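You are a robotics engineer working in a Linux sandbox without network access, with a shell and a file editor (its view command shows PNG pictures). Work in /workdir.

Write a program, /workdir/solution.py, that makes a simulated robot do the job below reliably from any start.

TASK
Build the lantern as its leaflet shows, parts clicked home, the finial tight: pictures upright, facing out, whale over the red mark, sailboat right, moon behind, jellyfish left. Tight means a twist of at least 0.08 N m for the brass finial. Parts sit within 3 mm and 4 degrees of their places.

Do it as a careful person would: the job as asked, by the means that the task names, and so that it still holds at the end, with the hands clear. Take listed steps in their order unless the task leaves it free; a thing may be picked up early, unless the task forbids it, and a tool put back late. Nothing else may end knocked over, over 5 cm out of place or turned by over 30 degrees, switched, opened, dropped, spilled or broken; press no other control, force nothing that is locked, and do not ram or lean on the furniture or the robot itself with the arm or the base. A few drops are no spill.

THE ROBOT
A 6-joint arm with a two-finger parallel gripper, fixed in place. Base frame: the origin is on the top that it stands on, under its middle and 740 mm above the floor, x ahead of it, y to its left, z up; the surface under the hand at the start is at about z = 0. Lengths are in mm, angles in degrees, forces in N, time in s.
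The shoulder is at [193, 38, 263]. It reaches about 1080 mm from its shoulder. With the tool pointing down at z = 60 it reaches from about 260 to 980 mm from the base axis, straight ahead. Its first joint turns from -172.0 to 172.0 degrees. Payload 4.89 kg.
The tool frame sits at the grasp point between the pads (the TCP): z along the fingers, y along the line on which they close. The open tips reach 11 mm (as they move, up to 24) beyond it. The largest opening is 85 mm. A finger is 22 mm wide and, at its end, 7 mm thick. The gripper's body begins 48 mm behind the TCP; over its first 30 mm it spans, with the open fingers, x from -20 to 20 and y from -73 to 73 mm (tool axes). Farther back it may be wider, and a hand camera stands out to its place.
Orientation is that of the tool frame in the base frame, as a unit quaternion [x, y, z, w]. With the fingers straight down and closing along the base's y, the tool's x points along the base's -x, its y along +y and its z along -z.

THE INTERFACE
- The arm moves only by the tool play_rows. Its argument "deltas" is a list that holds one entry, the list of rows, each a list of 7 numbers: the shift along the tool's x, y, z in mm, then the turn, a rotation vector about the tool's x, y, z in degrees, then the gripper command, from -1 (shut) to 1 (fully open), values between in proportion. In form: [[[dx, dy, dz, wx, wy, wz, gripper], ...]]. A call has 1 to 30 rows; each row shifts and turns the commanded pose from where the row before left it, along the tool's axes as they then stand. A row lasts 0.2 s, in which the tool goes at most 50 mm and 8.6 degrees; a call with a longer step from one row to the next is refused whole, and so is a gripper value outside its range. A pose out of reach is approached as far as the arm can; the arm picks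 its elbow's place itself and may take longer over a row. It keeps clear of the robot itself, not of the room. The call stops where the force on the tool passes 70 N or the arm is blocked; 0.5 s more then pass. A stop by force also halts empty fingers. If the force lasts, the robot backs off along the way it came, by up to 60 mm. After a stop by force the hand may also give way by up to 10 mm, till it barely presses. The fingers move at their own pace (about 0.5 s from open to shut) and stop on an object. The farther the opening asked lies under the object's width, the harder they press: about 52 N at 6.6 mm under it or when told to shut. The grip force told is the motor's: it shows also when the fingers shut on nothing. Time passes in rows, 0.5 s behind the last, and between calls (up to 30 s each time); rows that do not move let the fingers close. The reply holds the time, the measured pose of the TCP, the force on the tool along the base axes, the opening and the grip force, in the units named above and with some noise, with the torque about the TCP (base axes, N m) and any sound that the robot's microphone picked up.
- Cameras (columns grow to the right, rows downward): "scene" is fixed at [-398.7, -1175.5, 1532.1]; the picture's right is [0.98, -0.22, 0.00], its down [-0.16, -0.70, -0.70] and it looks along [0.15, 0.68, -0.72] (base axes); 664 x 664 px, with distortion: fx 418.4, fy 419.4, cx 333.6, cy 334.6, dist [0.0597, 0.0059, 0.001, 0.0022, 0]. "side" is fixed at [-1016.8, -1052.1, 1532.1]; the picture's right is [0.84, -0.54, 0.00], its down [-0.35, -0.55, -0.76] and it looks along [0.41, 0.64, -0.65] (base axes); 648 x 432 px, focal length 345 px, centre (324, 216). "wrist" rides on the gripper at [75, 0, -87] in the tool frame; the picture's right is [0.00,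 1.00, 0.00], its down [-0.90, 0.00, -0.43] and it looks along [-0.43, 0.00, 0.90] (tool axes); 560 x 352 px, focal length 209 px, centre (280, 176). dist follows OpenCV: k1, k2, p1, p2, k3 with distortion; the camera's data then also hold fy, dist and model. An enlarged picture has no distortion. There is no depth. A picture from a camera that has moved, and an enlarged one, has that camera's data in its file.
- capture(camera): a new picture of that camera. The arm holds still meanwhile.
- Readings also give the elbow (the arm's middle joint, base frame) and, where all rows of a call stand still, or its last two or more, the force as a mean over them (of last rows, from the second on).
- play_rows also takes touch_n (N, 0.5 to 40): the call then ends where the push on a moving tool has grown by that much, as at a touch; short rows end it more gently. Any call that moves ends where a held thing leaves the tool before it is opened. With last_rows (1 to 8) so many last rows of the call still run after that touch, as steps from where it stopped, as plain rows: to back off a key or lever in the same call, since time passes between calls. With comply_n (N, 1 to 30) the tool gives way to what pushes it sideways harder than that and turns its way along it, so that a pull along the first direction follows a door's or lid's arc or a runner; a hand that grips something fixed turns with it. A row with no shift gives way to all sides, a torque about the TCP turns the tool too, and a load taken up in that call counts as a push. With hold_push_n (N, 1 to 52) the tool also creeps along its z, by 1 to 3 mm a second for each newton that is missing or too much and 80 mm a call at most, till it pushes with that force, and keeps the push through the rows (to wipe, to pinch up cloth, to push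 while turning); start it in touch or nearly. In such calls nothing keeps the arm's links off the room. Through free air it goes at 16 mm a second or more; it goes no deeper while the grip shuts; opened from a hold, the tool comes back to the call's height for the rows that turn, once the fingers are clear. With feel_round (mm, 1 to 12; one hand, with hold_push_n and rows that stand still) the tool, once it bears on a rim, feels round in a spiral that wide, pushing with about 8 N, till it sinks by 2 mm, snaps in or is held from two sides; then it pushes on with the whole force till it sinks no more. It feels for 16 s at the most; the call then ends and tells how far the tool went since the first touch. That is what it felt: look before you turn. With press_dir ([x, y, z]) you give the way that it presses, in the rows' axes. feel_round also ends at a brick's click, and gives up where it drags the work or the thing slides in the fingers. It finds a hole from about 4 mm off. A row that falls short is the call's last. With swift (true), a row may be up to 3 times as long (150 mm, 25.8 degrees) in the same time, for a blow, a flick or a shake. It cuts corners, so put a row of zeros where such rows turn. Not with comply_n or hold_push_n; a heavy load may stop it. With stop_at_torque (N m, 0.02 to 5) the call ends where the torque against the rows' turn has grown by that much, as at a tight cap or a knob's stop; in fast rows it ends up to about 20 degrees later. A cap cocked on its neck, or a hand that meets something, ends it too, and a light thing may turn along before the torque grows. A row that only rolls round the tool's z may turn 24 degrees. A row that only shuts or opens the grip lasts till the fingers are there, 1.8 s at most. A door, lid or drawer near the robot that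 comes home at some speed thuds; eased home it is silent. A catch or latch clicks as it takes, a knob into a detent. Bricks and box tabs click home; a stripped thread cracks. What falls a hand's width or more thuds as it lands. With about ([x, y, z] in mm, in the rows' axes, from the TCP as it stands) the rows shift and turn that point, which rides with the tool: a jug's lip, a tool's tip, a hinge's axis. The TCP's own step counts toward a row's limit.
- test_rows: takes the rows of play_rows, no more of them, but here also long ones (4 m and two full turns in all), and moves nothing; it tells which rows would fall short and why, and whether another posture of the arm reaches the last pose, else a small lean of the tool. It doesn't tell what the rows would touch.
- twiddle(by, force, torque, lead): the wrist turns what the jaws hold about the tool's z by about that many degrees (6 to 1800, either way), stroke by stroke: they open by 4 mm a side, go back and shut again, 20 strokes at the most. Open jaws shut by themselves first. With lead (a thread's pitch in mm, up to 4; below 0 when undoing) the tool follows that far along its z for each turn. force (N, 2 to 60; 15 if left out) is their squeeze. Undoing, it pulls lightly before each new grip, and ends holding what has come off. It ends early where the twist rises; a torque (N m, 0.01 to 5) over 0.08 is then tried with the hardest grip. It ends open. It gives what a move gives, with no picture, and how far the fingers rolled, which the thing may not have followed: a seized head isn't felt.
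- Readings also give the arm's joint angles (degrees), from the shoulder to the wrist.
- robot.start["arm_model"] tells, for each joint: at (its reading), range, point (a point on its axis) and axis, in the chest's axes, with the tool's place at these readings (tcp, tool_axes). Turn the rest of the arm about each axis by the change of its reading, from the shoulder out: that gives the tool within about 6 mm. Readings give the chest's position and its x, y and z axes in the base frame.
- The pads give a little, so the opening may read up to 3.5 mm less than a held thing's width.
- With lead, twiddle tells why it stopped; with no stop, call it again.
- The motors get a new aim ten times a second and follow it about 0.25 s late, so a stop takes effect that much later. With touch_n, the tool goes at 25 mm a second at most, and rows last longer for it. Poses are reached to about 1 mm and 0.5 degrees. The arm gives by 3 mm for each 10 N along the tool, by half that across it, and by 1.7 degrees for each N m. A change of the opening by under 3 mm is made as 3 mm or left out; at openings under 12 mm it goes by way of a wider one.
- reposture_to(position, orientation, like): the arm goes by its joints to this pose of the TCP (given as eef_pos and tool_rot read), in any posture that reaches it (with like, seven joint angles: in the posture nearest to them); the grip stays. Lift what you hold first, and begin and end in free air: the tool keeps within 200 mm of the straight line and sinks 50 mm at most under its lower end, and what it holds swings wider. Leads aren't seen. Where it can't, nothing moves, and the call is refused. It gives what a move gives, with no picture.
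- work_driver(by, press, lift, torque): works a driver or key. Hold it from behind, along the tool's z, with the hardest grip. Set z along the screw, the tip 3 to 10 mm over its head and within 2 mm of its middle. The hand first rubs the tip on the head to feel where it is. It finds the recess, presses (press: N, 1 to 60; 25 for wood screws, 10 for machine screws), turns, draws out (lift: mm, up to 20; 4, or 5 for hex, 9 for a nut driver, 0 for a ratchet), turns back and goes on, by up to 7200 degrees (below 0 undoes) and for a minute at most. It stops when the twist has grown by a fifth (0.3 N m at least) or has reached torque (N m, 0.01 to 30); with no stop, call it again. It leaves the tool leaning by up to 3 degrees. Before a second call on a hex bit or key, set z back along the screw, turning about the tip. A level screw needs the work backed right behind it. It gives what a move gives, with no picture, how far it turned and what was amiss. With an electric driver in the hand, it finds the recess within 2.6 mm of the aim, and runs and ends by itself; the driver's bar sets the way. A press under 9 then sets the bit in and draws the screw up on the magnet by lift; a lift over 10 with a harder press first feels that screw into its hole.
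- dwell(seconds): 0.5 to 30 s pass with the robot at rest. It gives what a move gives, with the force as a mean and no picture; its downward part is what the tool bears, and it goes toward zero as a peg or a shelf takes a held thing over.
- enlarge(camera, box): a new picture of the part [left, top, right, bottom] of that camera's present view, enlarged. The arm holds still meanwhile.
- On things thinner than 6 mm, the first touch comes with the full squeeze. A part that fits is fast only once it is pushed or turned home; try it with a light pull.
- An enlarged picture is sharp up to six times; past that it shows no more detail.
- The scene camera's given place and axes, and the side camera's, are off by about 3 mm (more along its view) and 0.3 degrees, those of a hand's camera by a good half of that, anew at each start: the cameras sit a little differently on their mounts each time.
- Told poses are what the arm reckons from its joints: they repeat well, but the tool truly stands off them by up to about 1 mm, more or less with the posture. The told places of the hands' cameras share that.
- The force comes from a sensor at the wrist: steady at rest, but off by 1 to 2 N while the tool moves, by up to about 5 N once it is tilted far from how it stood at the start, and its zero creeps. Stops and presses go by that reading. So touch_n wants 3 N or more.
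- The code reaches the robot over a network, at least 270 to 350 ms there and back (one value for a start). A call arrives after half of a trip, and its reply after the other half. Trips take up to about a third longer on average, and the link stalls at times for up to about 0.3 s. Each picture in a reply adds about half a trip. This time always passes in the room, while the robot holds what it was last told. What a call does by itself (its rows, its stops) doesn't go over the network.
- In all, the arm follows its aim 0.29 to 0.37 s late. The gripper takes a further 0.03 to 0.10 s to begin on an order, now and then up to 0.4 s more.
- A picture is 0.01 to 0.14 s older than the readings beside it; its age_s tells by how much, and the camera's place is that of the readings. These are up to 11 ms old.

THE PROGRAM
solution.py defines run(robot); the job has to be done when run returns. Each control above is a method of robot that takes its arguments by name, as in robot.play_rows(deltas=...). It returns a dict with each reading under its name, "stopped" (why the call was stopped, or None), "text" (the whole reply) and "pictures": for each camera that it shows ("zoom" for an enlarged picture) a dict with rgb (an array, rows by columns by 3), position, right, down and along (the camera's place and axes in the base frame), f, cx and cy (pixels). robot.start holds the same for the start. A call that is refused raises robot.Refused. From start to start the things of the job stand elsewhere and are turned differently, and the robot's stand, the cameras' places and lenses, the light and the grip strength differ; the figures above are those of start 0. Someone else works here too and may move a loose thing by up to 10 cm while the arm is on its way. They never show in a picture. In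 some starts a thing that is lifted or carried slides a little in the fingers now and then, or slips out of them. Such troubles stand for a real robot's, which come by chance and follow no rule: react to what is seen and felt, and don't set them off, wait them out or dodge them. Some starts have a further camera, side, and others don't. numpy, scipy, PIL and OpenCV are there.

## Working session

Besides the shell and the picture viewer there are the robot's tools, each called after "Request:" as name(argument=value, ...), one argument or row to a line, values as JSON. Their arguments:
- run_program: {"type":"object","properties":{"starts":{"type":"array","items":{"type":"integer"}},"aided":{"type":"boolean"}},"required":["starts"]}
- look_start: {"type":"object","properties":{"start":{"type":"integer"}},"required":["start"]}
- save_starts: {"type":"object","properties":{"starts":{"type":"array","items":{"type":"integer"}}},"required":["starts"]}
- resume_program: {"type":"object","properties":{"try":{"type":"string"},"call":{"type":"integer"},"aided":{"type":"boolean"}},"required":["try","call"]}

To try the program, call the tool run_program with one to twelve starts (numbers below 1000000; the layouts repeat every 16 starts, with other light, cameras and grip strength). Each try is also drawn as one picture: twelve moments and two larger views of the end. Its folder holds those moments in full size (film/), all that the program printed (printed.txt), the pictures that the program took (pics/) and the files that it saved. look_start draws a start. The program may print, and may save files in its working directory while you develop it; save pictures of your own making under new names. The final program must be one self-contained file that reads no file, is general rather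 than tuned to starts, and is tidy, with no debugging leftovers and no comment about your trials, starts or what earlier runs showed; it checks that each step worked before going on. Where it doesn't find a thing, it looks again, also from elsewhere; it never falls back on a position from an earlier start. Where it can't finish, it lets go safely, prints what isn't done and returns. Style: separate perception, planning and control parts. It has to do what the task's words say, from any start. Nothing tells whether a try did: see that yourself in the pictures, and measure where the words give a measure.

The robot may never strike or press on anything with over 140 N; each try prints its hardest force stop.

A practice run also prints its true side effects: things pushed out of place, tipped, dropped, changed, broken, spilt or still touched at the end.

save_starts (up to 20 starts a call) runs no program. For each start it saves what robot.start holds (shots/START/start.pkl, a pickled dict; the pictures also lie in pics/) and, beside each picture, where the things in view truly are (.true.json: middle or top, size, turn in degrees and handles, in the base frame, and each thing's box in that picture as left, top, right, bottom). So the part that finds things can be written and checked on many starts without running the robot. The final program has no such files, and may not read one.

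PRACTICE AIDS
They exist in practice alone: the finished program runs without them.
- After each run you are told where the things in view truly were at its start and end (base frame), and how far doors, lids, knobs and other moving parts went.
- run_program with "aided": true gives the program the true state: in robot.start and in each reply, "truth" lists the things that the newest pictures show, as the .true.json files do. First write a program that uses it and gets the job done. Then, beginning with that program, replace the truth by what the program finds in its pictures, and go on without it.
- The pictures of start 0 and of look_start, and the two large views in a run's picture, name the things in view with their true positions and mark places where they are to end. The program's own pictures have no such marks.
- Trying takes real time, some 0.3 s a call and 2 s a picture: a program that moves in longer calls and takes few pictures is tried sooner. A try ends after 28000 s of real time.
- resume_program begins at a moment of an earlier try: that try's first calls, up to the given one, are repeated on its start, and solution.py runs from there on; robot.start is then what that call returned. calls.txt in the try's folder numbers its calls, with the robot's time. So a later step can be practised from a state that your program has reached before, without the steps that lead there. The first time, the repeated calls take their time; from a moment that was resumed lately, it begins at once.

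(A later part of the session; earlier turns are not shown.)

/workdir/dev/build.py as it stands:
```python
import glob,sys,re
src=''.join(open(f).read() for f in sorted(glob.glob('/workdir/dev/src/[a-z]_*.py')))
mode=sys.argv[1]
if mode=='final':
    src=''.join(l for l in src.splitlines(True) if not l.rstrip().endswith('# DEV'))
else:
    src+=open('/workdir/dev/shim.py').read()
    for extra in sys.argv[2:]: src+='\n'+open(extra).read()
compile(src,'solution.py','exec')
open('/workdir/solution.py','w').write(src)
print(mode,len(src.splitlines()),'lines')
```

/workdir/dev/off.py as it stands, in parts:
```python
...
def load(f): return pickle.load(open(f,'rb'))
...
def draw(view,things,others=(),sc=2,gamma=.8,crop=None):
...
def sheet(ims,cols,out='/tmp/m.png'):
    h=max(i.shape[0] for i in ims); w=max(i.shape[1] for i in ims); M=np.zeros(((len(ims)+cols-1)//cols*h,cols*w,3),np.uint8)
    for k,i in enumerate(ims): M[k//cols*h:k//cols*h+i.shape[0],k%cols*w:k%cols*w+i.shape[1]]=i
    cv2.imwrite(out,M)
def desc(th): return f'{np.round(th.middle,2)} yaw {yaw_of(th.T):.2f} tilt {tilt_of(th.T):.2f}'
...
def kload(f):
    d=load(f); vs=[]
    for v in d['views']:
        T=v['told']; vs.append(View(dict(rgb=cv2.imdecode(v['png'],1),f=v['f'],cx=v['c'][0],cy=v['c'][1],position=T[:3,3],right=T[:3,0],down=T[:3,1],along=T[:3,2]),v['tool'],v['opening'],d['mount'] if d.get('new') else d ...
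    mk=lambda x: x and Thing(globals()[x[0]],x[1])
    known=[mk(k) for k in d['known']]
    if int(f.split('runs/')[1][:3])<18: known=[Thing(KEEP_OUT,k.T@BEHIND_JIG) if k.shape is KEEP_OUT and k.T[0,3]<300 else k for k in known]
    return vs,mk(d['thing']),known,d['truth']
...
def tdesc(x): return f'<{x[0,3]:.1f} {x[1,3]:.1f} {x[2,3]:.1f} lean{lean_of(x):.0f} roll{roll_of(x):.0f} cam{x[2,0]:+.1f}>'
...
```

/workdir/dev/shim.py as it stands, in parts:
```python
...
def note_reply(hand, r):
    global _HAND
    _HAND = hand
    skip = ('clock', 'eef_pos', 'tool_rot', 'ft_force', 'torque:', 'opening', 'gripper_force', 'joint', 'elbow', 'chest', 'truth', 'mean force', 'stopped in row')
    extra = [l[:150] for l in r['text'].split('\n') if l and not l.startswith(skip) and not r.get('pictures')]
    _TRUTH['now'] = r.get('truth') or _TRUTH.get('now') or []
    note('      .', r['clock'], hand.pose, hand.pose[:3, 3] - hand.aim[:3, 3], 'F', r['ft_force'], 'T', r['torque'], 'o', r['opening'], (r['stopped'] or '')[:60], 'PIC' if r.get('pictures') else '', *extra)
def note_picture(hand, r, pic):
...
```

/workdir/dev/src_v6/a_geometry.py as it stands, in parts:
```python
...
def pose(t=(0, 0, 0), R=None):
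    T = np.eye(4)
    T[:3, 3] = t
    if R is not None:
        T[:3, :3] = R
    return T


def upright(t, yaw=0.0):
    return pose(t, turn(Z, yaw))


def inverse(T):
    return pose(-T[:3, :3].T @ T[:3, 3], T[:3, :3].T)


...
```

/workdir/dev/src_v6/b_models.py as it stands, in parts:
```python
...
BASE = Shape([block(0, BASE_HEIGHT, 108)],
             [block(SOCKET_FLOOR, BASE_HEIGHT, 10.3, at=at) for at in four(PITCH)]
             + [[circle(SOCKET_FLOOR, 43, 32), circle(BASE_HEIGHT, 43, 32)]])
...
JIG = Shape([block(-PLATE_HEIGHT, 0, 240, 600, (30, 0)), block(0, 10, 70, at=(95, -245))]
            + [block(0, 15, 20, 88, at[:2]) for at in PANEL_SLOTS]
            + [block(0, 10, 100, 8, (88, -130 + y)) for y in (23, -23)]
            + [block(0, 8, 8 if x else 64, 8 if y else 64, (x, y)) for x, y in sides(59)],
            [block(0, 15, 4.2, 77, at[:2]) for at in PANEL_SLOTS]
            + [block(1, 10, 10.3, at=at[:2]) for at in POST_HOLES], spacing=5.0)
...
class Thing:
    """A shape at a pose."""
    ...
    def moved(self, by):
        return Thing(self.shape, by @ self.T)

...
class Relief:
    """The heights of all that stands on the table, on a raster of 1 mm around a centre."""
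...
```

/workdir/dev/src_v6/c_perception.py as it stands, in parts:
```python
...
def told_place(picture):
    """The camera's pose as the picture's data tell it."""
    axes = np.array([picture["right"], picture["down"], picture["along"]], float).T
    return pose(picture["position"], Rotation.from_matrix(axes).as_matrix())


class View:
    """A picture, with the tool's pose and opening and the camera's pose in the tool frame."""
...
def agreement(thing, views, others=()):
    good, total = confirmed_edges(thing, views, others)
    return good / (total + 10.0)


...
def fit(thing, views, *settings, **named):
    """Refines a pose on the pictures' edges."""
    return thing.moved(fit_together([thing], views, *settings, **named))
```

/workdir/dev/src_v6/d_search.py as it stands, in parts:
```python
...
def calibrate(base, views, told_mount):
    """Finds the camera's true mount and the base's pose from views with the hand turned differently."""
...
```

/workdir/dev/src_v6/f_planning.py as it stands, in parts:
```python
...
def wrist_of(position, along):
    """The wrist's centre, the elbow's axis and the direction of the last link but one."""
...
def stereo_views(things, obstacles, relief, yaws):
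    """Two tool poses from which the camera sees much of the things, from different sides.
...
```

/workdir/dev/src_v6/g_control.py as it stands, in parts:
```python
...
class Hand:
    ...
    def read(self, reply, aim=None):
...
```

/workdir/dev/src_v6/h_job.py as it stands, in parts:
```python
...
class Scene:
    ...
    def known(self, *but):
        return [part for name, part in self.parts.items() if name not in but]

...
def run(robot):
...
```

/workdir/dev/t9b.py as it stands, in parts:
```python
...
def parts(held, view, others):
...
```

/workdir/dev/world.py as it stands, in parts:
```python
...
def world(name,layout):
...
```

View /tmp/m.png

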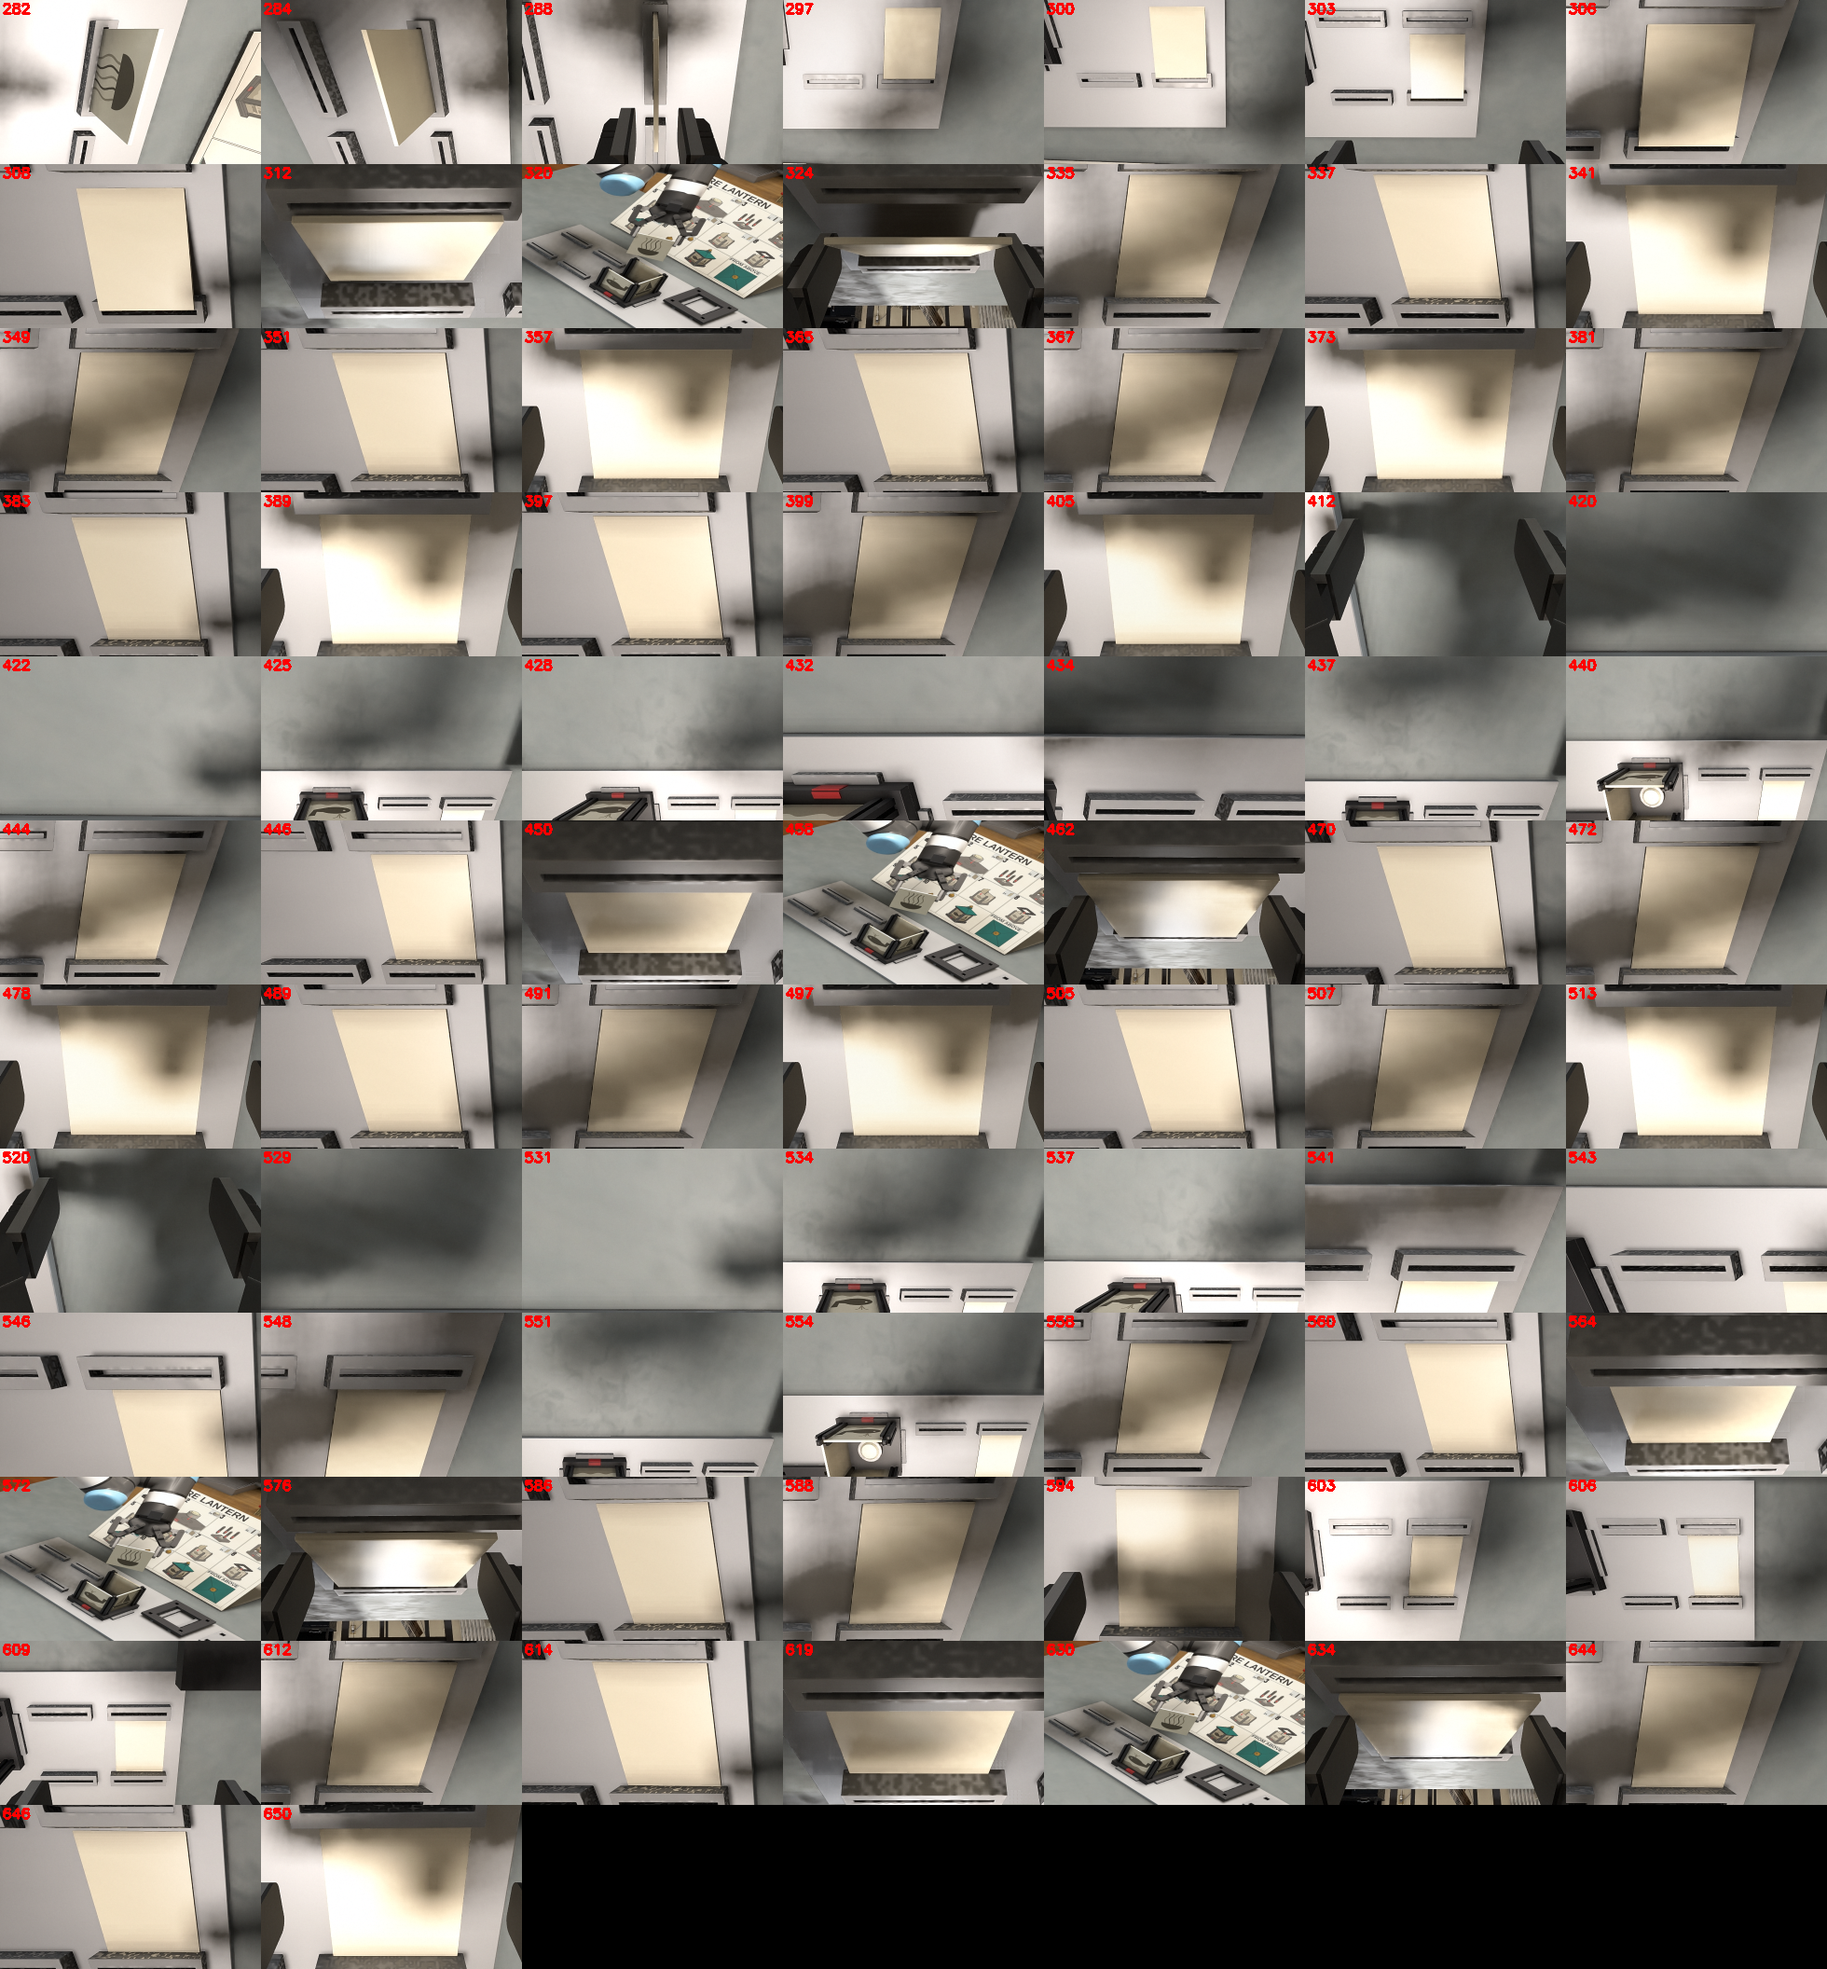

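```bash
cd /workdir/dev; cat > mkresume2.py <<'E'
# state of a final-build run from its own pictures: mkresume2.py run "lost part" x y -> x_resume.py
exec(open('/workdir/dev/off.py').read())
exec(open('/workdir/dev/world.py').read())
import os,subprocess
d='/workdir/runs/'+sys.argv[1]; name=sys.argv[2]; start=int(d.split('start')[1])
def pic(f):
    p=json.load(open(f[:-4]+'.json')); p['rgb']=cv2.imread(f)[...,::-1].copy(); return p
ref=load(sorted(glob.glob('/workdir/runs/022_start109/k001*'))[0]); v=ref['views'][0]; told=inverse(v['tool'])@v['told']
fs=sorted(glob.glob(d+'/pics/*_zoom.png'),key=lambda f:int(os.path.basename(f).split('_')[0]))[:5]
views=[View(p,told_place(p)@inverse(told),85,told) for p in map(pic,fs)]
mount,base=calibrate(Thing(BASE,upright([235,-490,9])),views,told); print(mount[:3,3],desc(base),agreement(base,views))
scene,step=world(name,start)
state=dict(mount=mount,known=[([k for k,s in globals().items() if s is t.shape and k.isupper()][0],t.T) for t in scene.known()],
           thing=([k for k,s in globals().items() if s is step.shape and k.isupper()][0],pose(np.array([float(sys.argv[3]),float(sys.argv[4]),20])-step.shape.middle)))
pickle.dump(state,open('/tmp/state.pkl','wb')); subprocess.run(['python3','mkresume.py','/tmp/state.pkl',name])
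E
python3 mkresume2.py 025_start204 "jellyfish panel" 260 -255; sed -n '286,336p' ../runs/025_start204/calls.txt | tr '\n' ';'; python3 build.py dev x_resume.py
```

```text
[ 74.16227439   0.55266404 -89.76479085] [ 235.04 -487.66   18.  ] yaw -0.04 tilt 0.00 0.8827118644067796
286 545.2 s test_rows;287 547.8 s play_rows;288 548.0 s enlarge;289 550.5 s play_rows;290 553.0 s play_rows;291 554.6 s play_rows;292 556.9 s play_rows;293 558.6 s play_rows;294 560.4 s play_rows;295 560.7 s test_rows;296 564.5 s play_rows;297 564.8 s enlarge;298 565.3 s test_rows;299 568.1 s play_rows;300 568.4 s enlarge;301 568.8 s test_rows;302 571.6 s play_rows;303 571.9 s enlarge;304 579.8 s test_rows;305 582.8 s play_rows;306 583.1 s enlarge;307 586.2 s play_rows;308 586.5 s enlarge;309 590.0 s test_rows;310 590.2 s test_rows;311 597.2 s play_rows;312 597.5 s enlarge;313 600.0 s play_rows;314 602.5 s play_rows;315 604.1 s play_rows;316 606.4 s play_rows;317 606.8 s test_rows;318 613.8 s play_rows;319 616.8 s play_rows;320 617.0 s enlarge;321 623.1 s play_rows;322 630.0 s play_rows;323 633.0 s play_rows;324 633.3 s enlarge;325 636.4 s play_rows;326 637.9 s play_rows;327 639.5 s play_rows;328 641.0 s play_rows;329 644.2 s play_rows;330 645.5 s play_rows;331 648.1 s play_rows;332 648.5 s test_rows;333 655.5 s play_rows;334 656.8 s play_rows;335 657.1 s enlarge;336 660.3 s play_rows;dev 2202 lines
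```

```bash
cd /workdir/dev; python3 - <<'E'
s=open('mkresume2.py').read()
s=s.replace("scene,step=world(name,start)\n","scene,step=world(name,start); by=base.T@inverse(scene.parts['base'].T); scene.parts={k:t.moved(by) for k,t in scene.parts.items()}\n")
s=s.replace("state=dict(","""wide=[View(p,told_place(p)@inverse(told),85,mount) for p in map(pic,sorted(glob.glob(d+'/pics/*_wrist.png'))[1:4])]
scene.parts['jig']=fit(scene.jig,views+wide,(2,2,0.01,0.01,0.01,1),2.0,[base],pivot=base.middle); print(desc(scene.jig))
state=dict(""")
open('mkresume2.py','w').write(s)
E
python3 mkresume2.py 025_start204 "jellyfish panel" 260 -255;  python3 build.py dev x_resume.py
```

```text
[ 74.16227439   0.55266404 -89.76479085] [ 235.04 -487.66   18.  ] yaw -0.04 tilt 0.00 0.8827118644067796
[ 265.23 -487.38   11.99] yaw 0.06 tilt 0.00
dev 2202 lines
```

Request:
resume_program(
  try="025_start204",
  call=296,
  aided=true,
)

```text
start 204: the program ran to its end; ended at 1028 s after 248 calls; force stops 0; side effects: none; picture: runs/026_start204/film.png
truly, at the start (base frame, mm): whale panel middle [200.0, -255.0, 53.0], turned -90.0 degrees; sailboat panel middle [310.0, -365.0, 53.0], turned -90.0 degrees; moon panel middle [200.0, -365.0, 53.0], turned -90.0 degrees; jellyfish panel middle [310.0, -255.0, 53.0], turned -90.0 degrees; lantern top frame middle [323.0, -620.0, 24.0], turned -90.0 degrees; led puck middle [225.0, -605.0, 21.0], turned -90.0 degrees; grooved post middle [307.0, -712.0, 63.0], turned -90.0 degrees; grooved post middle [307.0, -758.0, 63.0], turned -90.0 degrees; grooved post middle [353.0, -712.0, 63.0], turned -90.0 degrees; grooved post middle [353.0, -758.0, 63.0], turned -90.0 degrees; lantern roof middle [164.0,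 -783.0, 40.0], turned -38.0 degrees; brass finial middle [120.0, -659.0, 11.0], turned 75.0 degrees; lantern base middle [235.0, -490.0, 18.0], turned -90.0 degrees; slotted jig plate middle [265.0, -490.0, 12.0], turned -90.0 degrees; lantern leaflet middle [548.0, -434.0, 133.0], turned -92.0 degrees
truly, at the end (base frame, mm): whale panel middle [193.0, -490.0, 71.0], turned -90.0 degrees; sailboat panel middle [235.0, -531.0, 71.0], turned 0.0 degrees; moon panel middle [276.0, -490.0, 71.0], turned 90.0 degrees; jellyfish panel middle [66.0, -356.0, 2.0], turned 50.0 degrees; lantern top frame middle [323.0, -620.0, 24.0], turned -90.0 degrees; led puck middle [234.0, -490.0, 28.0], turned -90.0 degrees; grooved post middle [193.0, -449.0, 70.0], turned -90.0 degrees; grooved post middle [193.0, -531.0, 70.0], turned -90.0 degrees; grooved post middle [275.0, -449.0, 70.0], turned -90.0 degrees; grooved post middle [275.0, -531.0, 70.0], turned -90.0 degrees; lantern roof middle [164.0, -783.0, 40.0], turned -38.0 degrees; brass finial middle [120.0, -659.0, 11.0], turned 75.0 degrees; lantern base middle [234.0, -490.0, 18.0], turned -90.0 degrees; slotted jig plate middle [265.0, -490.0, 12.0], turned -90.0 degrees; lantern leaflet middle [548.0, -434.0, 133.0], turned -92.0 degrees
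The jellyfish panel left the fingers; looking for it.
Stopped: the jellyfish panel is nowhere to be seen.
Not done: jellyfish panel, top frame, roof, finial
```

```bash
cd /workdir/dev; cp final_v1.py ../solution.py; grep -v '^      \.' ../runs/026_start204/log.txt | cut -c1-175
```

```text
   truth jellyfish panel [263.0, -254.0, 19.0] -90.00 101 # 1
search jellyfish panel 0.78 [263.1 -252.6 18.9 y178.4 t80.3] 0.78 [263.1 -252.6 18.9 y178.4 t80.3] 0.45 [262.4 -252.9 25.5 y-179.7 t90.0]
examine jellyfish panel 0.73 [263.1 -252.7 19.0 y179.9 t79.7] guess [263.1 -252.6 18.9 y178.4 t80.3]
   truth jellyfish panel [263.0, -254.0, 19.0] -90.00 101 # 2
read 0.16 jellyfish
STEP jellyfish panel error 202.75 114.28
carry jellyfish panel [235.1 -446.7 106.0 y90.0 t0.0] tool <235.1 -461.8 152.2 lean45 roll3>
pick jellyfish panel 0.21 [262.8 -252.8 19.1 y-0.1 t79.6] tool <305.8 -252.6 42.2 lean35 roll135> 85
   truth jellyfish panel [263.0, -254.0, 19.0] -90.00 101 # 3
TROUBLE jellyfish panel the jellyfish panel is no longer where it was
examine jellyfish panel 0.82 [263.1 -252.8 19.0 y0.1 t79.7] guess [263.1 -252.7 19.0 y-0.1 t79.7]
   truth jellyfish panel [263.0, -254.0, 19.0] -90.00 101 # 4
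read 0.21 jellyfish
STEP jellyfish panel error 202.63 114.19
carry jellyfish panel [235.1 -446.7 116.0 y90.0 t0.0] tool <235.1 -457.5 140.9 lean45 roll3>
pick jellyfish panel 0.19 [262.8 -252.8 19.1 y-0.0 t79.6] tool <285.7 -252.7 34.1 lean35 roll133> 85
   truth jellyfish panel [263.0, -254.0, 19.0] -90.00 101 # 5
TROUBLE jellyfish panel the jellyfish panel is no longer where it was
examine jellyfish panel 0.76 [263.1 -252.9 18.6 y0.1 t79.7] guess [263.1 -252.8 19.0 y0.1 t79.7]
   truth jellyfish panel [263.0, -254.0, 19.0] -90.00 101 # 6
read 0.20 jellyfish
STEP jellyfish panel error 202.63 114.16
carry jellyfish panel [235.1 -446.7 106.0 y90.0 t0.0] tool <235.1 -462.0 152.4 lean45 roll3>
pick jellyfish panel 0.11 [263.1 -252.9 18.6 y0.1 t79.7] tool <305.9 -252.8 42.1 lean35 roll135> 85
   truth jellyfish panel [263.0, -254.0, 19.0] -90.00 101 # 7
TROUBLE jellyfish panel the jellyfish panel is no longer where it was
examine jellyfish panel 0.71 [263.0 -252.9 18.9 y0.1 t79.7] guess [263.1 -252.9 18.6 y0.1 t79.7]
   truth jellyfish panel [263.0, -254.0, 19.0] -90.00 101 # 8
read 0.19 jellyfish
STEP jellyfish panel error 202.59 114.17
carry jellyfish panel [235.1 -446.7 106.0 y90.0 t0.0] tool <235.1 -461.8 152.1 lean45 roll3>
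pick jellyfish panel 0.22 [262.7 -252.9 19.0 y0.1 t79.7] tool <305.7 -252.7 42.1 lean35 roll135> 85
   truth jellyfish panel [263.0, -254.0, 19.0] -90.00 101 # 9
far picture 0.32 0.84
   truth jellyfish panel [231.0, -488.0, 248.0] 120.00 178 # 10
hold 0.64 [264.1 -253.8 30.4 y-179.7 t103.4] (8.02 0.38 12.47) prior (8.75 -0.00 12.81) (-0.13 2.88 -0.11)
   truth jellyfish panel [264.0, -254.0, 29.0] -89.00 104 # 11
lower (0, 0) (0.09 0.30 2.24)
sink 1.43 stopped in row 6: th
examine jellyfish panel 0.85 [263.4 -252.4 18.9 y-179.3 t79.7] guess [263.0 -253.4 20.1 y-179.7 t100.7]
   truth jellyfish panel [263.0, -254.0, 19.0] -89.00 101 # 12
read 0.19 jellyfish
STEP jellyfish panel error 203.11 126.66
carry jellyfish panel [95.2 -417.5 1.5 y-90.0 t90.0] tool <95.2 -446.1 16.7 lean9 roll166>
pick jellyfish panel 0.91 [263.3 -252.4 18.8 y-178.9 t100.3] tool <232.5 -252.8 28.8 lean1 roll-84> 85
   truth jellyfish panel [263.0, -254.0, 19.0] -89.00 101 # 13
TROUBLE jellyfish panel Dropped
DROPPED jellyfish panel [96.5 -393.5 89.0 y-51.4 t93.6]
   truth jellyfish panel [91.0, -402.0, 6.0] 58.00 86 # 14
search jellyfish panel 0.93 [91.3 -400.1 6.5 y150.6 t86.2] 0.93 [91.3 -400.1 6.5 y-35.0 t93.8] 0.80 [91.0 -400.2 10.3 y147.9 t90.0]
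examine jellyfish panel 0.64 [92.3 -399.6 6.4 y148.8 t86.3] guess [91.3 -400.1 6.5 y150.6 t86.2]
   truth jellyfish panel [91.0, -402.0, 6.0] 58.00 86 # 15
read 0.20 jellyfish
   truth jellyfish panel [91.0, -402.0, 6.0] 58.00 86 # 16
search jellyfish panel 0.95 [91.5 -400.0 6.3 y-30.2 t86.4] 0.95 [91.5 -400.0 6.3 y-34.2 t93.6] 0.75 [91.1 -400.5 10.3 y-31.8 t90.0]
examine jellyfish panel 0.76 [92.0 -399.8 6.8 y-31.0 t86.4] guess [91.5 -400.0 6.3 y-30.2 t86.4]
   truth jellyfish panel [91.0, -402.0, 6.0] 58.00 86 # 17
read 0.18 jellyfish
STEP jellyfish panel error 163.65 137.93
carry jellyfish panel [95.1 -397.5 1.5 y-90.0 t90.0] tool <95.1 -428.5 15.4 lean0 roll-13>
pick jellyfish panel 0.02 [92.0 -399.8 6.8 y-31.0 t86.4] tool <117.3 -416.0 22.6 lean4 roll-71> 85
   truth jellyfish panel [66.0, -356.0, 2.0] 50.00 90 # 18
TROUBLE jellyfish panel the jellyfish panel is no longer where it was
examine jellyfish panel 0.05 [112.0 -392.1 10.5 y-39.5 t90.0] guess [92.0 -399.8 6.8 y-31.0 t86.4]
   truth jellyfish panel [66.0, -356.0, 2.0] 50.00 90 # 19
   truth jellyfish panel [66.0, -356.0, 2.0] 50.00 90 # 20
search jellyfish panel 0.96 [65.9 -353.8 1.5 y140.4 t90.3] 0.96 [65.9 -353.8 1.5 y140.4 t90.3] 0.96 [65.9 -353.8 1.5 y140.4 t90.0]
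examine jellyfish panel 0.65 [66.7 -354.0 1.9 y140.4 t90.0] guess [65.9 -353.8 1.5 y140.4 t90.3]
   truth jellyfish panel [66.0, -356.0, 2.0] 50.00 90 # 21
read 0.21 sailboat
   truth jellyfish panel [66.0, -356.0, 2.0] 50.00 90 # 22
search jellyfish panel 0.82 [66.0 -354.0 1.8 y140.4 t90.0] 0.82 [66.0 -354.0 1.8 y140.4 t90.0] 0.81 [66.0 -354.1 2.5 y139.6 t89.9]
examine jellyfish panel 0.49 [69.8 -337.8 42.0 y-128.3 t151.4] guess [83.8 -347.6 42.2 y-111.7 t153.0]
   truth jellyfish panel [66.0, -356.0, 2.0] 50.00 90 # 23
read 0.22 whale
   truth jellyfish panel [66.0, -356.0, 2.0] 50.00 90 # 24
search jellyfish panel 0.86 [66.1 -353.7 2.1 y140.2 t90.3] 0.84 [66.1 -353.7 2.0 y140.2 t90.3] 0.84 [66.1 -353.6 1.6 y140.4 t90.0]
examine jellyfish panel 0.57 [133.7 -409.9 38.9 y13.9 t91.9] guess [130.0 -411.6 38.6 y15.3 t92.9]
   truth jellyfish panel [66.0, -356.0, 2.0] 50.00 90 # 25
read 0.00 whale
   truth jellyfish panel [66.0, -356.0, 2.0] 50.00 90 # 26
search jellyfish panel 0.89 [65.7 -353.9 1.7 y-39.4 t90.0] 0.89 [65.7 -353.9 1.7 y-39.4 t90.0] 0.86 [65.7 -353.9 3.2 y-39.2 t91.4]
examine jellyfish panel 0.43 [140.8 -510.0 36.1 y171.6 t89.0] guess [140.5 -508.7 43.7 y177.4 t79.9]
   truth whale panel [193.0, -490.0, 71.0] -90.00 0 # 27
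read 0.00 whale
examine jellyfish panel 0.35 [140.7 -460.6 38.4 y172.4 t90.1] guess [140.6 -458.5 42.0 y177.1 t85.8]
   truth whale panel [193.0, -490.0, 71.0] -90.00 0 # 28
search jellyfish panel
examine jellyfish panel 0.38 [135.5 -401.1 34.6 y12.1 t89.7] guess [133.7 -409.9 38.9 y13.9 t91.9]
   truth jellyfish panel [66.0, -356.0, 2.0] 50.00 90 # 30
examine jellyfish panel 0.12 [142.5 -509.5 28.5 y89.3 t90.0] guess [140.8 -510.0 36.1 y171.6 t89.0]
   truth whale panel [193.0, -490.0, 71.0] -90.00 0 # 31
```

```bash
cd /workdir/dev; L=../runs/026_start204/log.txt; n=$(grep -n '# 13$' $L | cut -d: -f1); sed -n "$((n-3)),$((n+9))p" $L | cut -c1-230; echo ...; n=$(grep -n '# 9$' $L | cut -d: -f1); sed -n "$((n+1)),$((n+6))p" $L | cut -c1-200; echo ...; n=$(grep -n '# 28$' $L | cut -d: -f1); sed -n "$((n-4)),$((n+9))p" $L | cut -c1-200; tail -62 ../runs/026_start204/calls.txt | awk '{printf "%s ",$4}'
cat > /tmp/a.py <<'E'
exec(open('/workdir/dev/off.py').read())
ims=[]
for k in ('k003','k007','k013','k015','k021'):
    vs,part,known,tr=kload(glob.glob(f'../runs/026_start204/{k}*')[0])
    for v in vs: ims.append(draw(v,[part],known,sc=1))
sheet(ims,3)
E
python3 /tmp/a.py
```

```text
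      . 739.00 <231.1 -252.3 73.9 lean1 roll-84> (-0.39 0.38 0.12) F [0.4, -0.1, 0.3] T [0.02, 0.08, 0.0] o 85.20  
      .  pic (0.34 0.01 0.07)
pick jellyfish panel 0.91 [263.3 -252.4 18.8 y-178.9 t100.3] tool <232.5 -252.8 28.8 lean1 roll-84> 85
   truth jellyfish panel [263.0, -254.0, 19.0] -89.00 101 # 13
      . 741.70 <231.1 -252.1 64.5 lean1 roll-84> (-0.53 0.58 0.82) F [0.7, -0.4, 0.5] T [0.06, 0.12, 0.01] o 85.20  
      . 743.30 <232.0 -252.7 63.2 lean1 roll-84> (0.16 0.21 -0.16) F [0.6, -0.5, 0.4] T [0.07, 0.08, 0.03] o 85.20  
      . 745.60 <232.2 -252.7 29.1 lean1 roll-83> (-0.33 0.33 0.31) F [0.4, -0.1, 0.2] T [0.01, 0.06, 0.02] o 85.20  
      . 747.20 <232.6 -253.1 29.3 lean1 roll-83> (0.07 -0.07 0.51) F [0.3, -0.3, 0.4] T [0.07, 0.06, -0.01] o 74.80  
      . 749.50 <232.6 -252.5 48.6 lean1 roll-83> (0.07 0.53 -0.19) F [0.7, 0.1, -1.0] T [-0.01, 0.12, -0.01] o 74.80  
      . 756.50 <135.7 -389.1 103.2 lean6 roll92> (0.13 0.02 0.05) F [0.8, -0.4, -0.1] T [0.07, 0.14, -0.02] o 74.80  
      . 758.30 <117.9 -413.5 102.8 lean8 roll124> (0.00 0.00 0.00) F [0.7, -0.2, 0.0] T [0.05, 0.11, -0.02] o 72.40 stopped in row 5: the held thing left the tool; the commande  heard: thud
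TROUBLE jellyfish panel Dropped
DROPPED jellyfish panel [96.5 -393.5 89.0 y-51.4 t93.6]
...
      . 674.40 <325.2 -252.8 71.1 lean34 roll137> (-0.08 -0.12 0.13) F [2.2, 0.1, 0.6] T [0.04, 0.25, -0.04] o 85.20  
      . 676.90 <305.4 -253.3 41.9 lean34 roll135> (-0.01 -0.46 -0.20) F [1.9, 0.3, 0.5] T [0.03, 0.22, -0.03] o 85.20  
      . 678.50 <305.9 -253.1 42.7 lean34 roll135> (0.49 -0.26 0.60) F [4.0, 0.1, 4.0] T [0.02, 0.28, -0.02] o 74.80  
      . 680.80 <304.9 -252.7 62.1 lean34 roll135> (-0.51 0.14 -0.00) F [2.1, 0.3, -0.4] T [0.02, 0.26, -0.02] o 74.80  
      . 688.20 <261.9 -417.8 278.4 lean41 roll-34> (-1.65 1.00 0.46) F [2.3, 0.4, 0.5] T [0.05, 0.26, -0.11] o 74.80  
      . 691.30 <246.2 -479.0 295.2 lean45 roll-97> (-2.01 0.96 0.33) F [2.5, 0.0, 0.5] T [0.08, 0.26, -0.19] o 74.80  
...
      .  pic (-0.40 -0.20 0.10)
      . 968.20 <175.5 -555.7 145.8 lean0 roll-92> (0.33 -0.04 -0.03) F [0.6, 0.0, 0.3] T [0.01, 0.11, 0.0] o 85.20  
      .  pic (-0.10 -0.10 0.10)
examine jellyfish panel 0.35 [140.7 -460.6 38.4 y172.4 t90.1] guess [140.6 -458.5 42.0 y177.1 t85.8]
   truth whale panel [193.0, -490.0, 71.0] -90.00 0 # 28
      . 975.80 <345.8 -736.6 290.0 lean0 roll-78> (0.33 0.70 0.00) F [0.4, 0.0, 0.2] T [0.0, 0.07, -0.03] o 85.20  
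      .  pic (0.10 -0.15 0.10)
      . 979.80 <345.2 -506.8 289.9 lean0 roll-74> (-0.05 0.51 -0.10) F [0.7, -1.0, -0.1] T [0.17, 0.09, 0.0] o 85.20  
      .  pic (-0.00 -0.15 -0.20)
      . 983.80 <344.8 -277.4 289.1 lean0 roll-64> (-0.23 -0.09 -0.90) F [0.7, -0.7, -0.2] T [0.13, 0.08, -0.02] o 85.20  
      .  pic (0.02 -0.28 0.06)
search jellyfish panel
      . 1000.60 <169.4 -318.8 131.7 lean0 roll-95> (-0.99 -0.52 0.08) F [0.8, -0.3, 0.4] T [0.05, 0.12, 0.0] o 85.20  
      .  pic (0.55 0.07 0.01)
test_rows test_rows test_rows test_rows test_rows test_rows test_rows test_rows play_rows enlarge play_rows enlarge test_rows play_rows enlarge play_rows enlarge test_rows play_rows capture test_rows play_rows capture test_rows play_rows capture test_rows test_rows test_rows test_rows test_rows test_rows test_rows test_rows test_rows test_rows test_rows test_rows test_rows play_rows enlarge play_rows enlarge test_rows test_rows test_rows test_rows test_rows test_rows test_rows test_rows test_rows test_rows test_rows test_rows test_rows play_rows enlarge play_rows enlarge play_rows play_rows 
```

View /tmp/m.png

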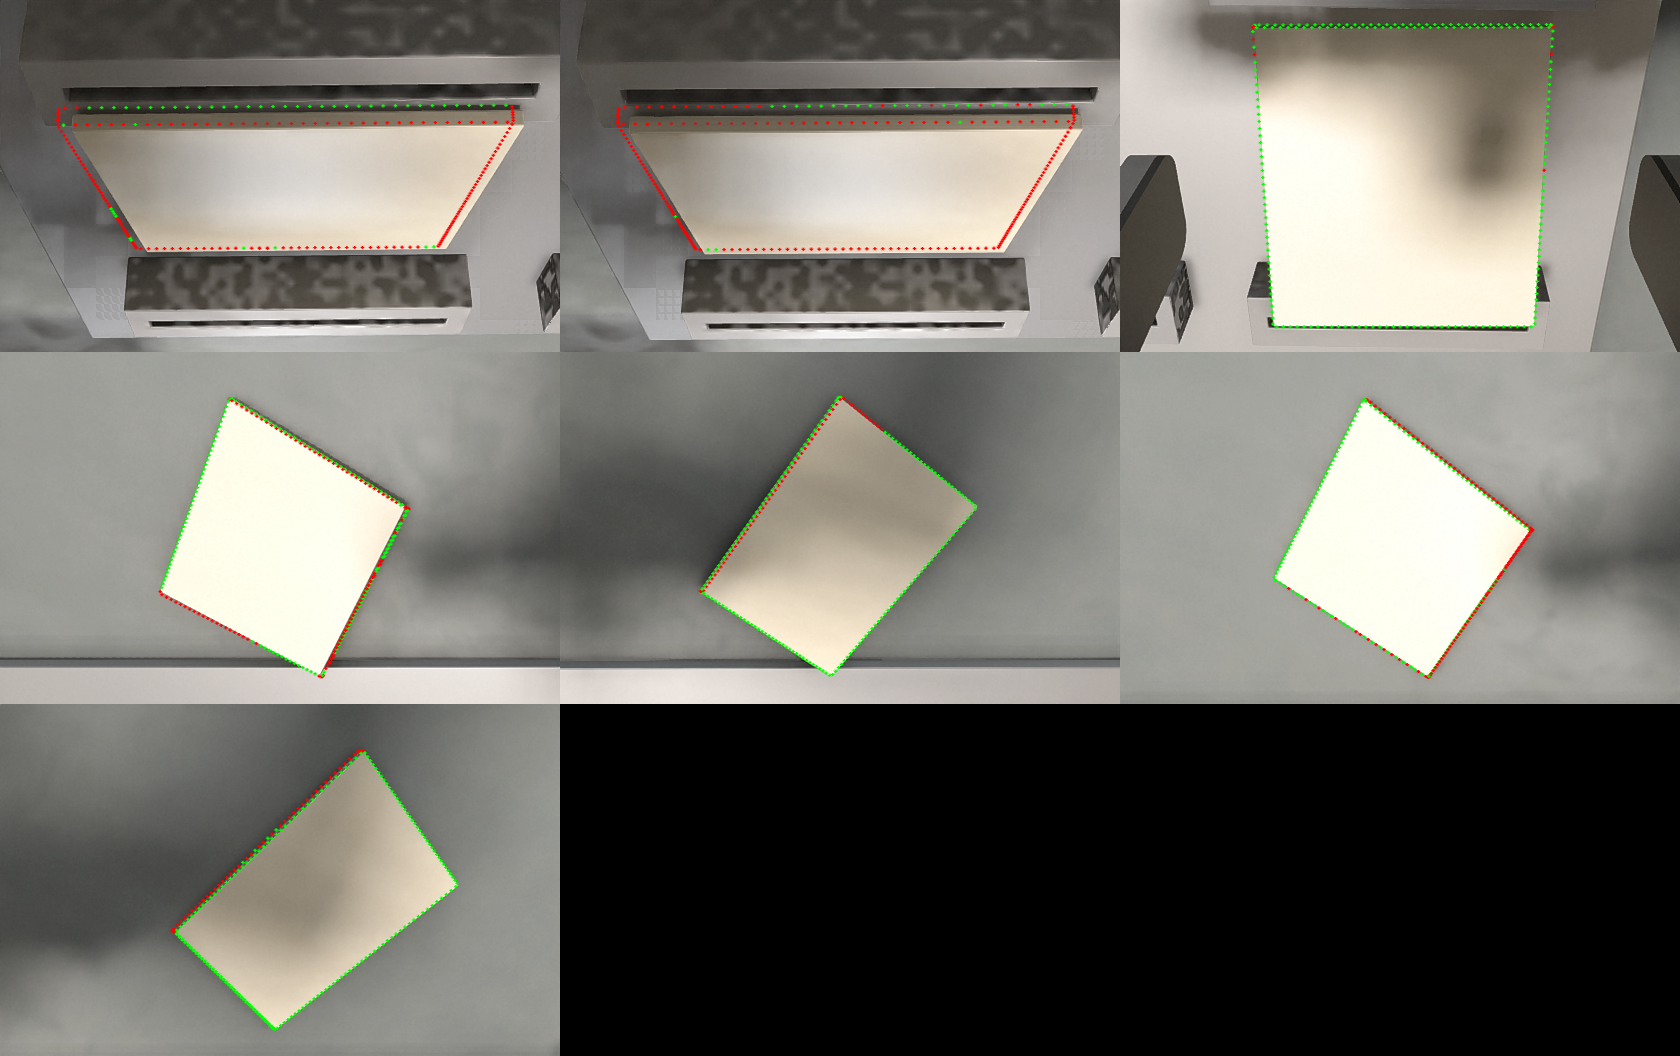

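Request:
save_starts(
  starts=[204],
)

```text
shots/204: start.pkl, pics/000_scene.true.json, pics/000_wrist.true.json, pics/000_side.true.json
```

```bash
cd /workdir/dev; python3 - <<'E'
s=open('mkresume2.py').read()
s=s.replace("""ref=load(sorted(glob.glob('/workdir/runs/022_start109/k001*'))[0]); v=ref['views'][0]; told=inverse(v['tool'])@v['told']""",
"""ref=load(f'/workdir/shots/{start}/start.pkl'); told=inverse(pose(ref['eef_pos'],Rotation.from_quat(ref['tool_rot']).as_matrix()))@told_place(ref['pictures']['wrist']); print('told',told[:3,3],[k for k in ref])""")
open('mkresume2.py','w').write(s)
s=open('shim.py').read()
s=s.replace("'o', r['opening'],","'o', r['opening'], 'g', r['gripper_force'],")
open('shim.py','w').write(s)
E
python3 mkresume2.py 025_start204 "jellyfish panel" 256 -255
cat > /tmp/a.py <<'E'
exec(open('/workdir/dev/off.py').read())
vs,part,known,tr=kload(glob.glob(f'../runs/026_start204/k021*')[0])
jig=[k for k in known if k.shape is JIG][0]
def sw(t): return round(float(np.degrees(np.arccos(wrist_of(t[:3,3],t[:3,2])[1][1]))))
print('used',[ (tdesc(v.tool),sw(v.tool)) for v in vs])
for a,b in stereo_views([part],known,Relief(known+[part],jig.middle),[0,90,-90,180])[:16]: print(tdesc(a),sw(a),tdesc(b),sw(b))
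E
python3 /tmp/a.py
```

```text
told [ 75.17229517   1.17639254 -87.94795131] ['stopped', 'text', 'clock', 'eef_pos', 'tool_rot', 'ft_force', 'torque', 'opening', 'gripper_force', 'joint angles', 'elbow', 'chest position', 'chest axes', 'pictures', 'arm_model']
[ 74.51296878   1.10941687 -89.6275428 ] [ 235.04 -487.66   18.  ] yaw -0.04 tilt 0.00 0.8827118644067796
[ 265.23 -487.38   11.99] yaw 0.06 tilt 0.00
used [('<97.9 -249.4 123.8 lean0 roll-114 cam-0.0>', 114), ('<102.3 -497.5 99.5 lean0 roll-101 cam+0.0>', 101)]
<97.7 -248.4 122.1 lean0 roll-114 cam+0.0> 114 <97.7 -459.6 122.1 lean0 roll-102 cam+0.0> 102
<93.9 -297.9 139.8 lean0 roll-110 cam+0.0> 110 <102.6 -497.7 98.9 lean0 roll-101 cam+0.0> 101
<93.9 -410.0 139.8 lean0 roll-104 cam+0.0> 104 <102.6 -210.2 98.9 lean0 roll-117 cam+0.0> 117
<97.7 -248.4 122.1 lean0 roll-114 cam+0.0> 114 <102.6 -497.7 98.9 lean0 roll-101 cam+0.0> 101
<97.7 -459.6 122.1 lean0 roll-102 cam+0.0> 102 <102.6 -210.2 98.9 lean0 roll-117 cam+0.0> 117
<97.7 -248.4 122.1 lean0 roll-114 cam+0.0> 114 <93.9 -410.0 139.8 lean0 roll-104 cam+0.0> 104
<97.7 -459.6 122.1 lean0 roll-102 cam+0.0> 102 <93.9 -297.9 139.8 lean0 roll-110 cam+0.0> 110
<102.6 -210.2 98.9 lean0 roll-117 cam+0.0> 117 <102.6 -497.7 98.9 lean0 roll-101 cam+0.0> 101
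<93.9 -297.9 139.8 lean0 roll-110 cam+0.0> 110 <93.9 -410.0 139.8 lean0 roll-104 cam+0.0> 104
<92.5 -354.0 146.4 lean0 roll-107 cam+0.0> 107 <102.6 -210.2 98.9 lean0 roll-117 cam+0.0> 117
<92.5 -354.0 146.4 lean0 roll-107 cam+0.0> 107 <102.6 -497.7 98.9 lean0 roll-101 cam+0.0> 101
<97.7 -248.4 122.1 lean0 roll-114 cam+0.0> 114 <92.5 -354.0 146.4 lean0 roll-107 cam+0.0> 107
<97.7 -459.6 122.1 lean0 roll-102 cam+0.0> 102 <92.5 -354.0 146.4 lean0 roll-107 cam+0.0> 107
<93.9 -297.9 139.8 lean0 roll-110 cam+0.0> 110 <102.6 -210.2 98.9 lean0 roll-117 cam+0.0> 117
<93.9 -410.0 139.8 lean0 roll-104 cam+0.0> 104 <102.6 -497.7 98.9 lean0 roll-101 cam+0.0> 101
<172.3 -384.9 122.1 lean0 roll-3 cam+0.0> 93 <-38.9 -384.9 122.1 lean0 roll-34 cam+0.0> 124
```

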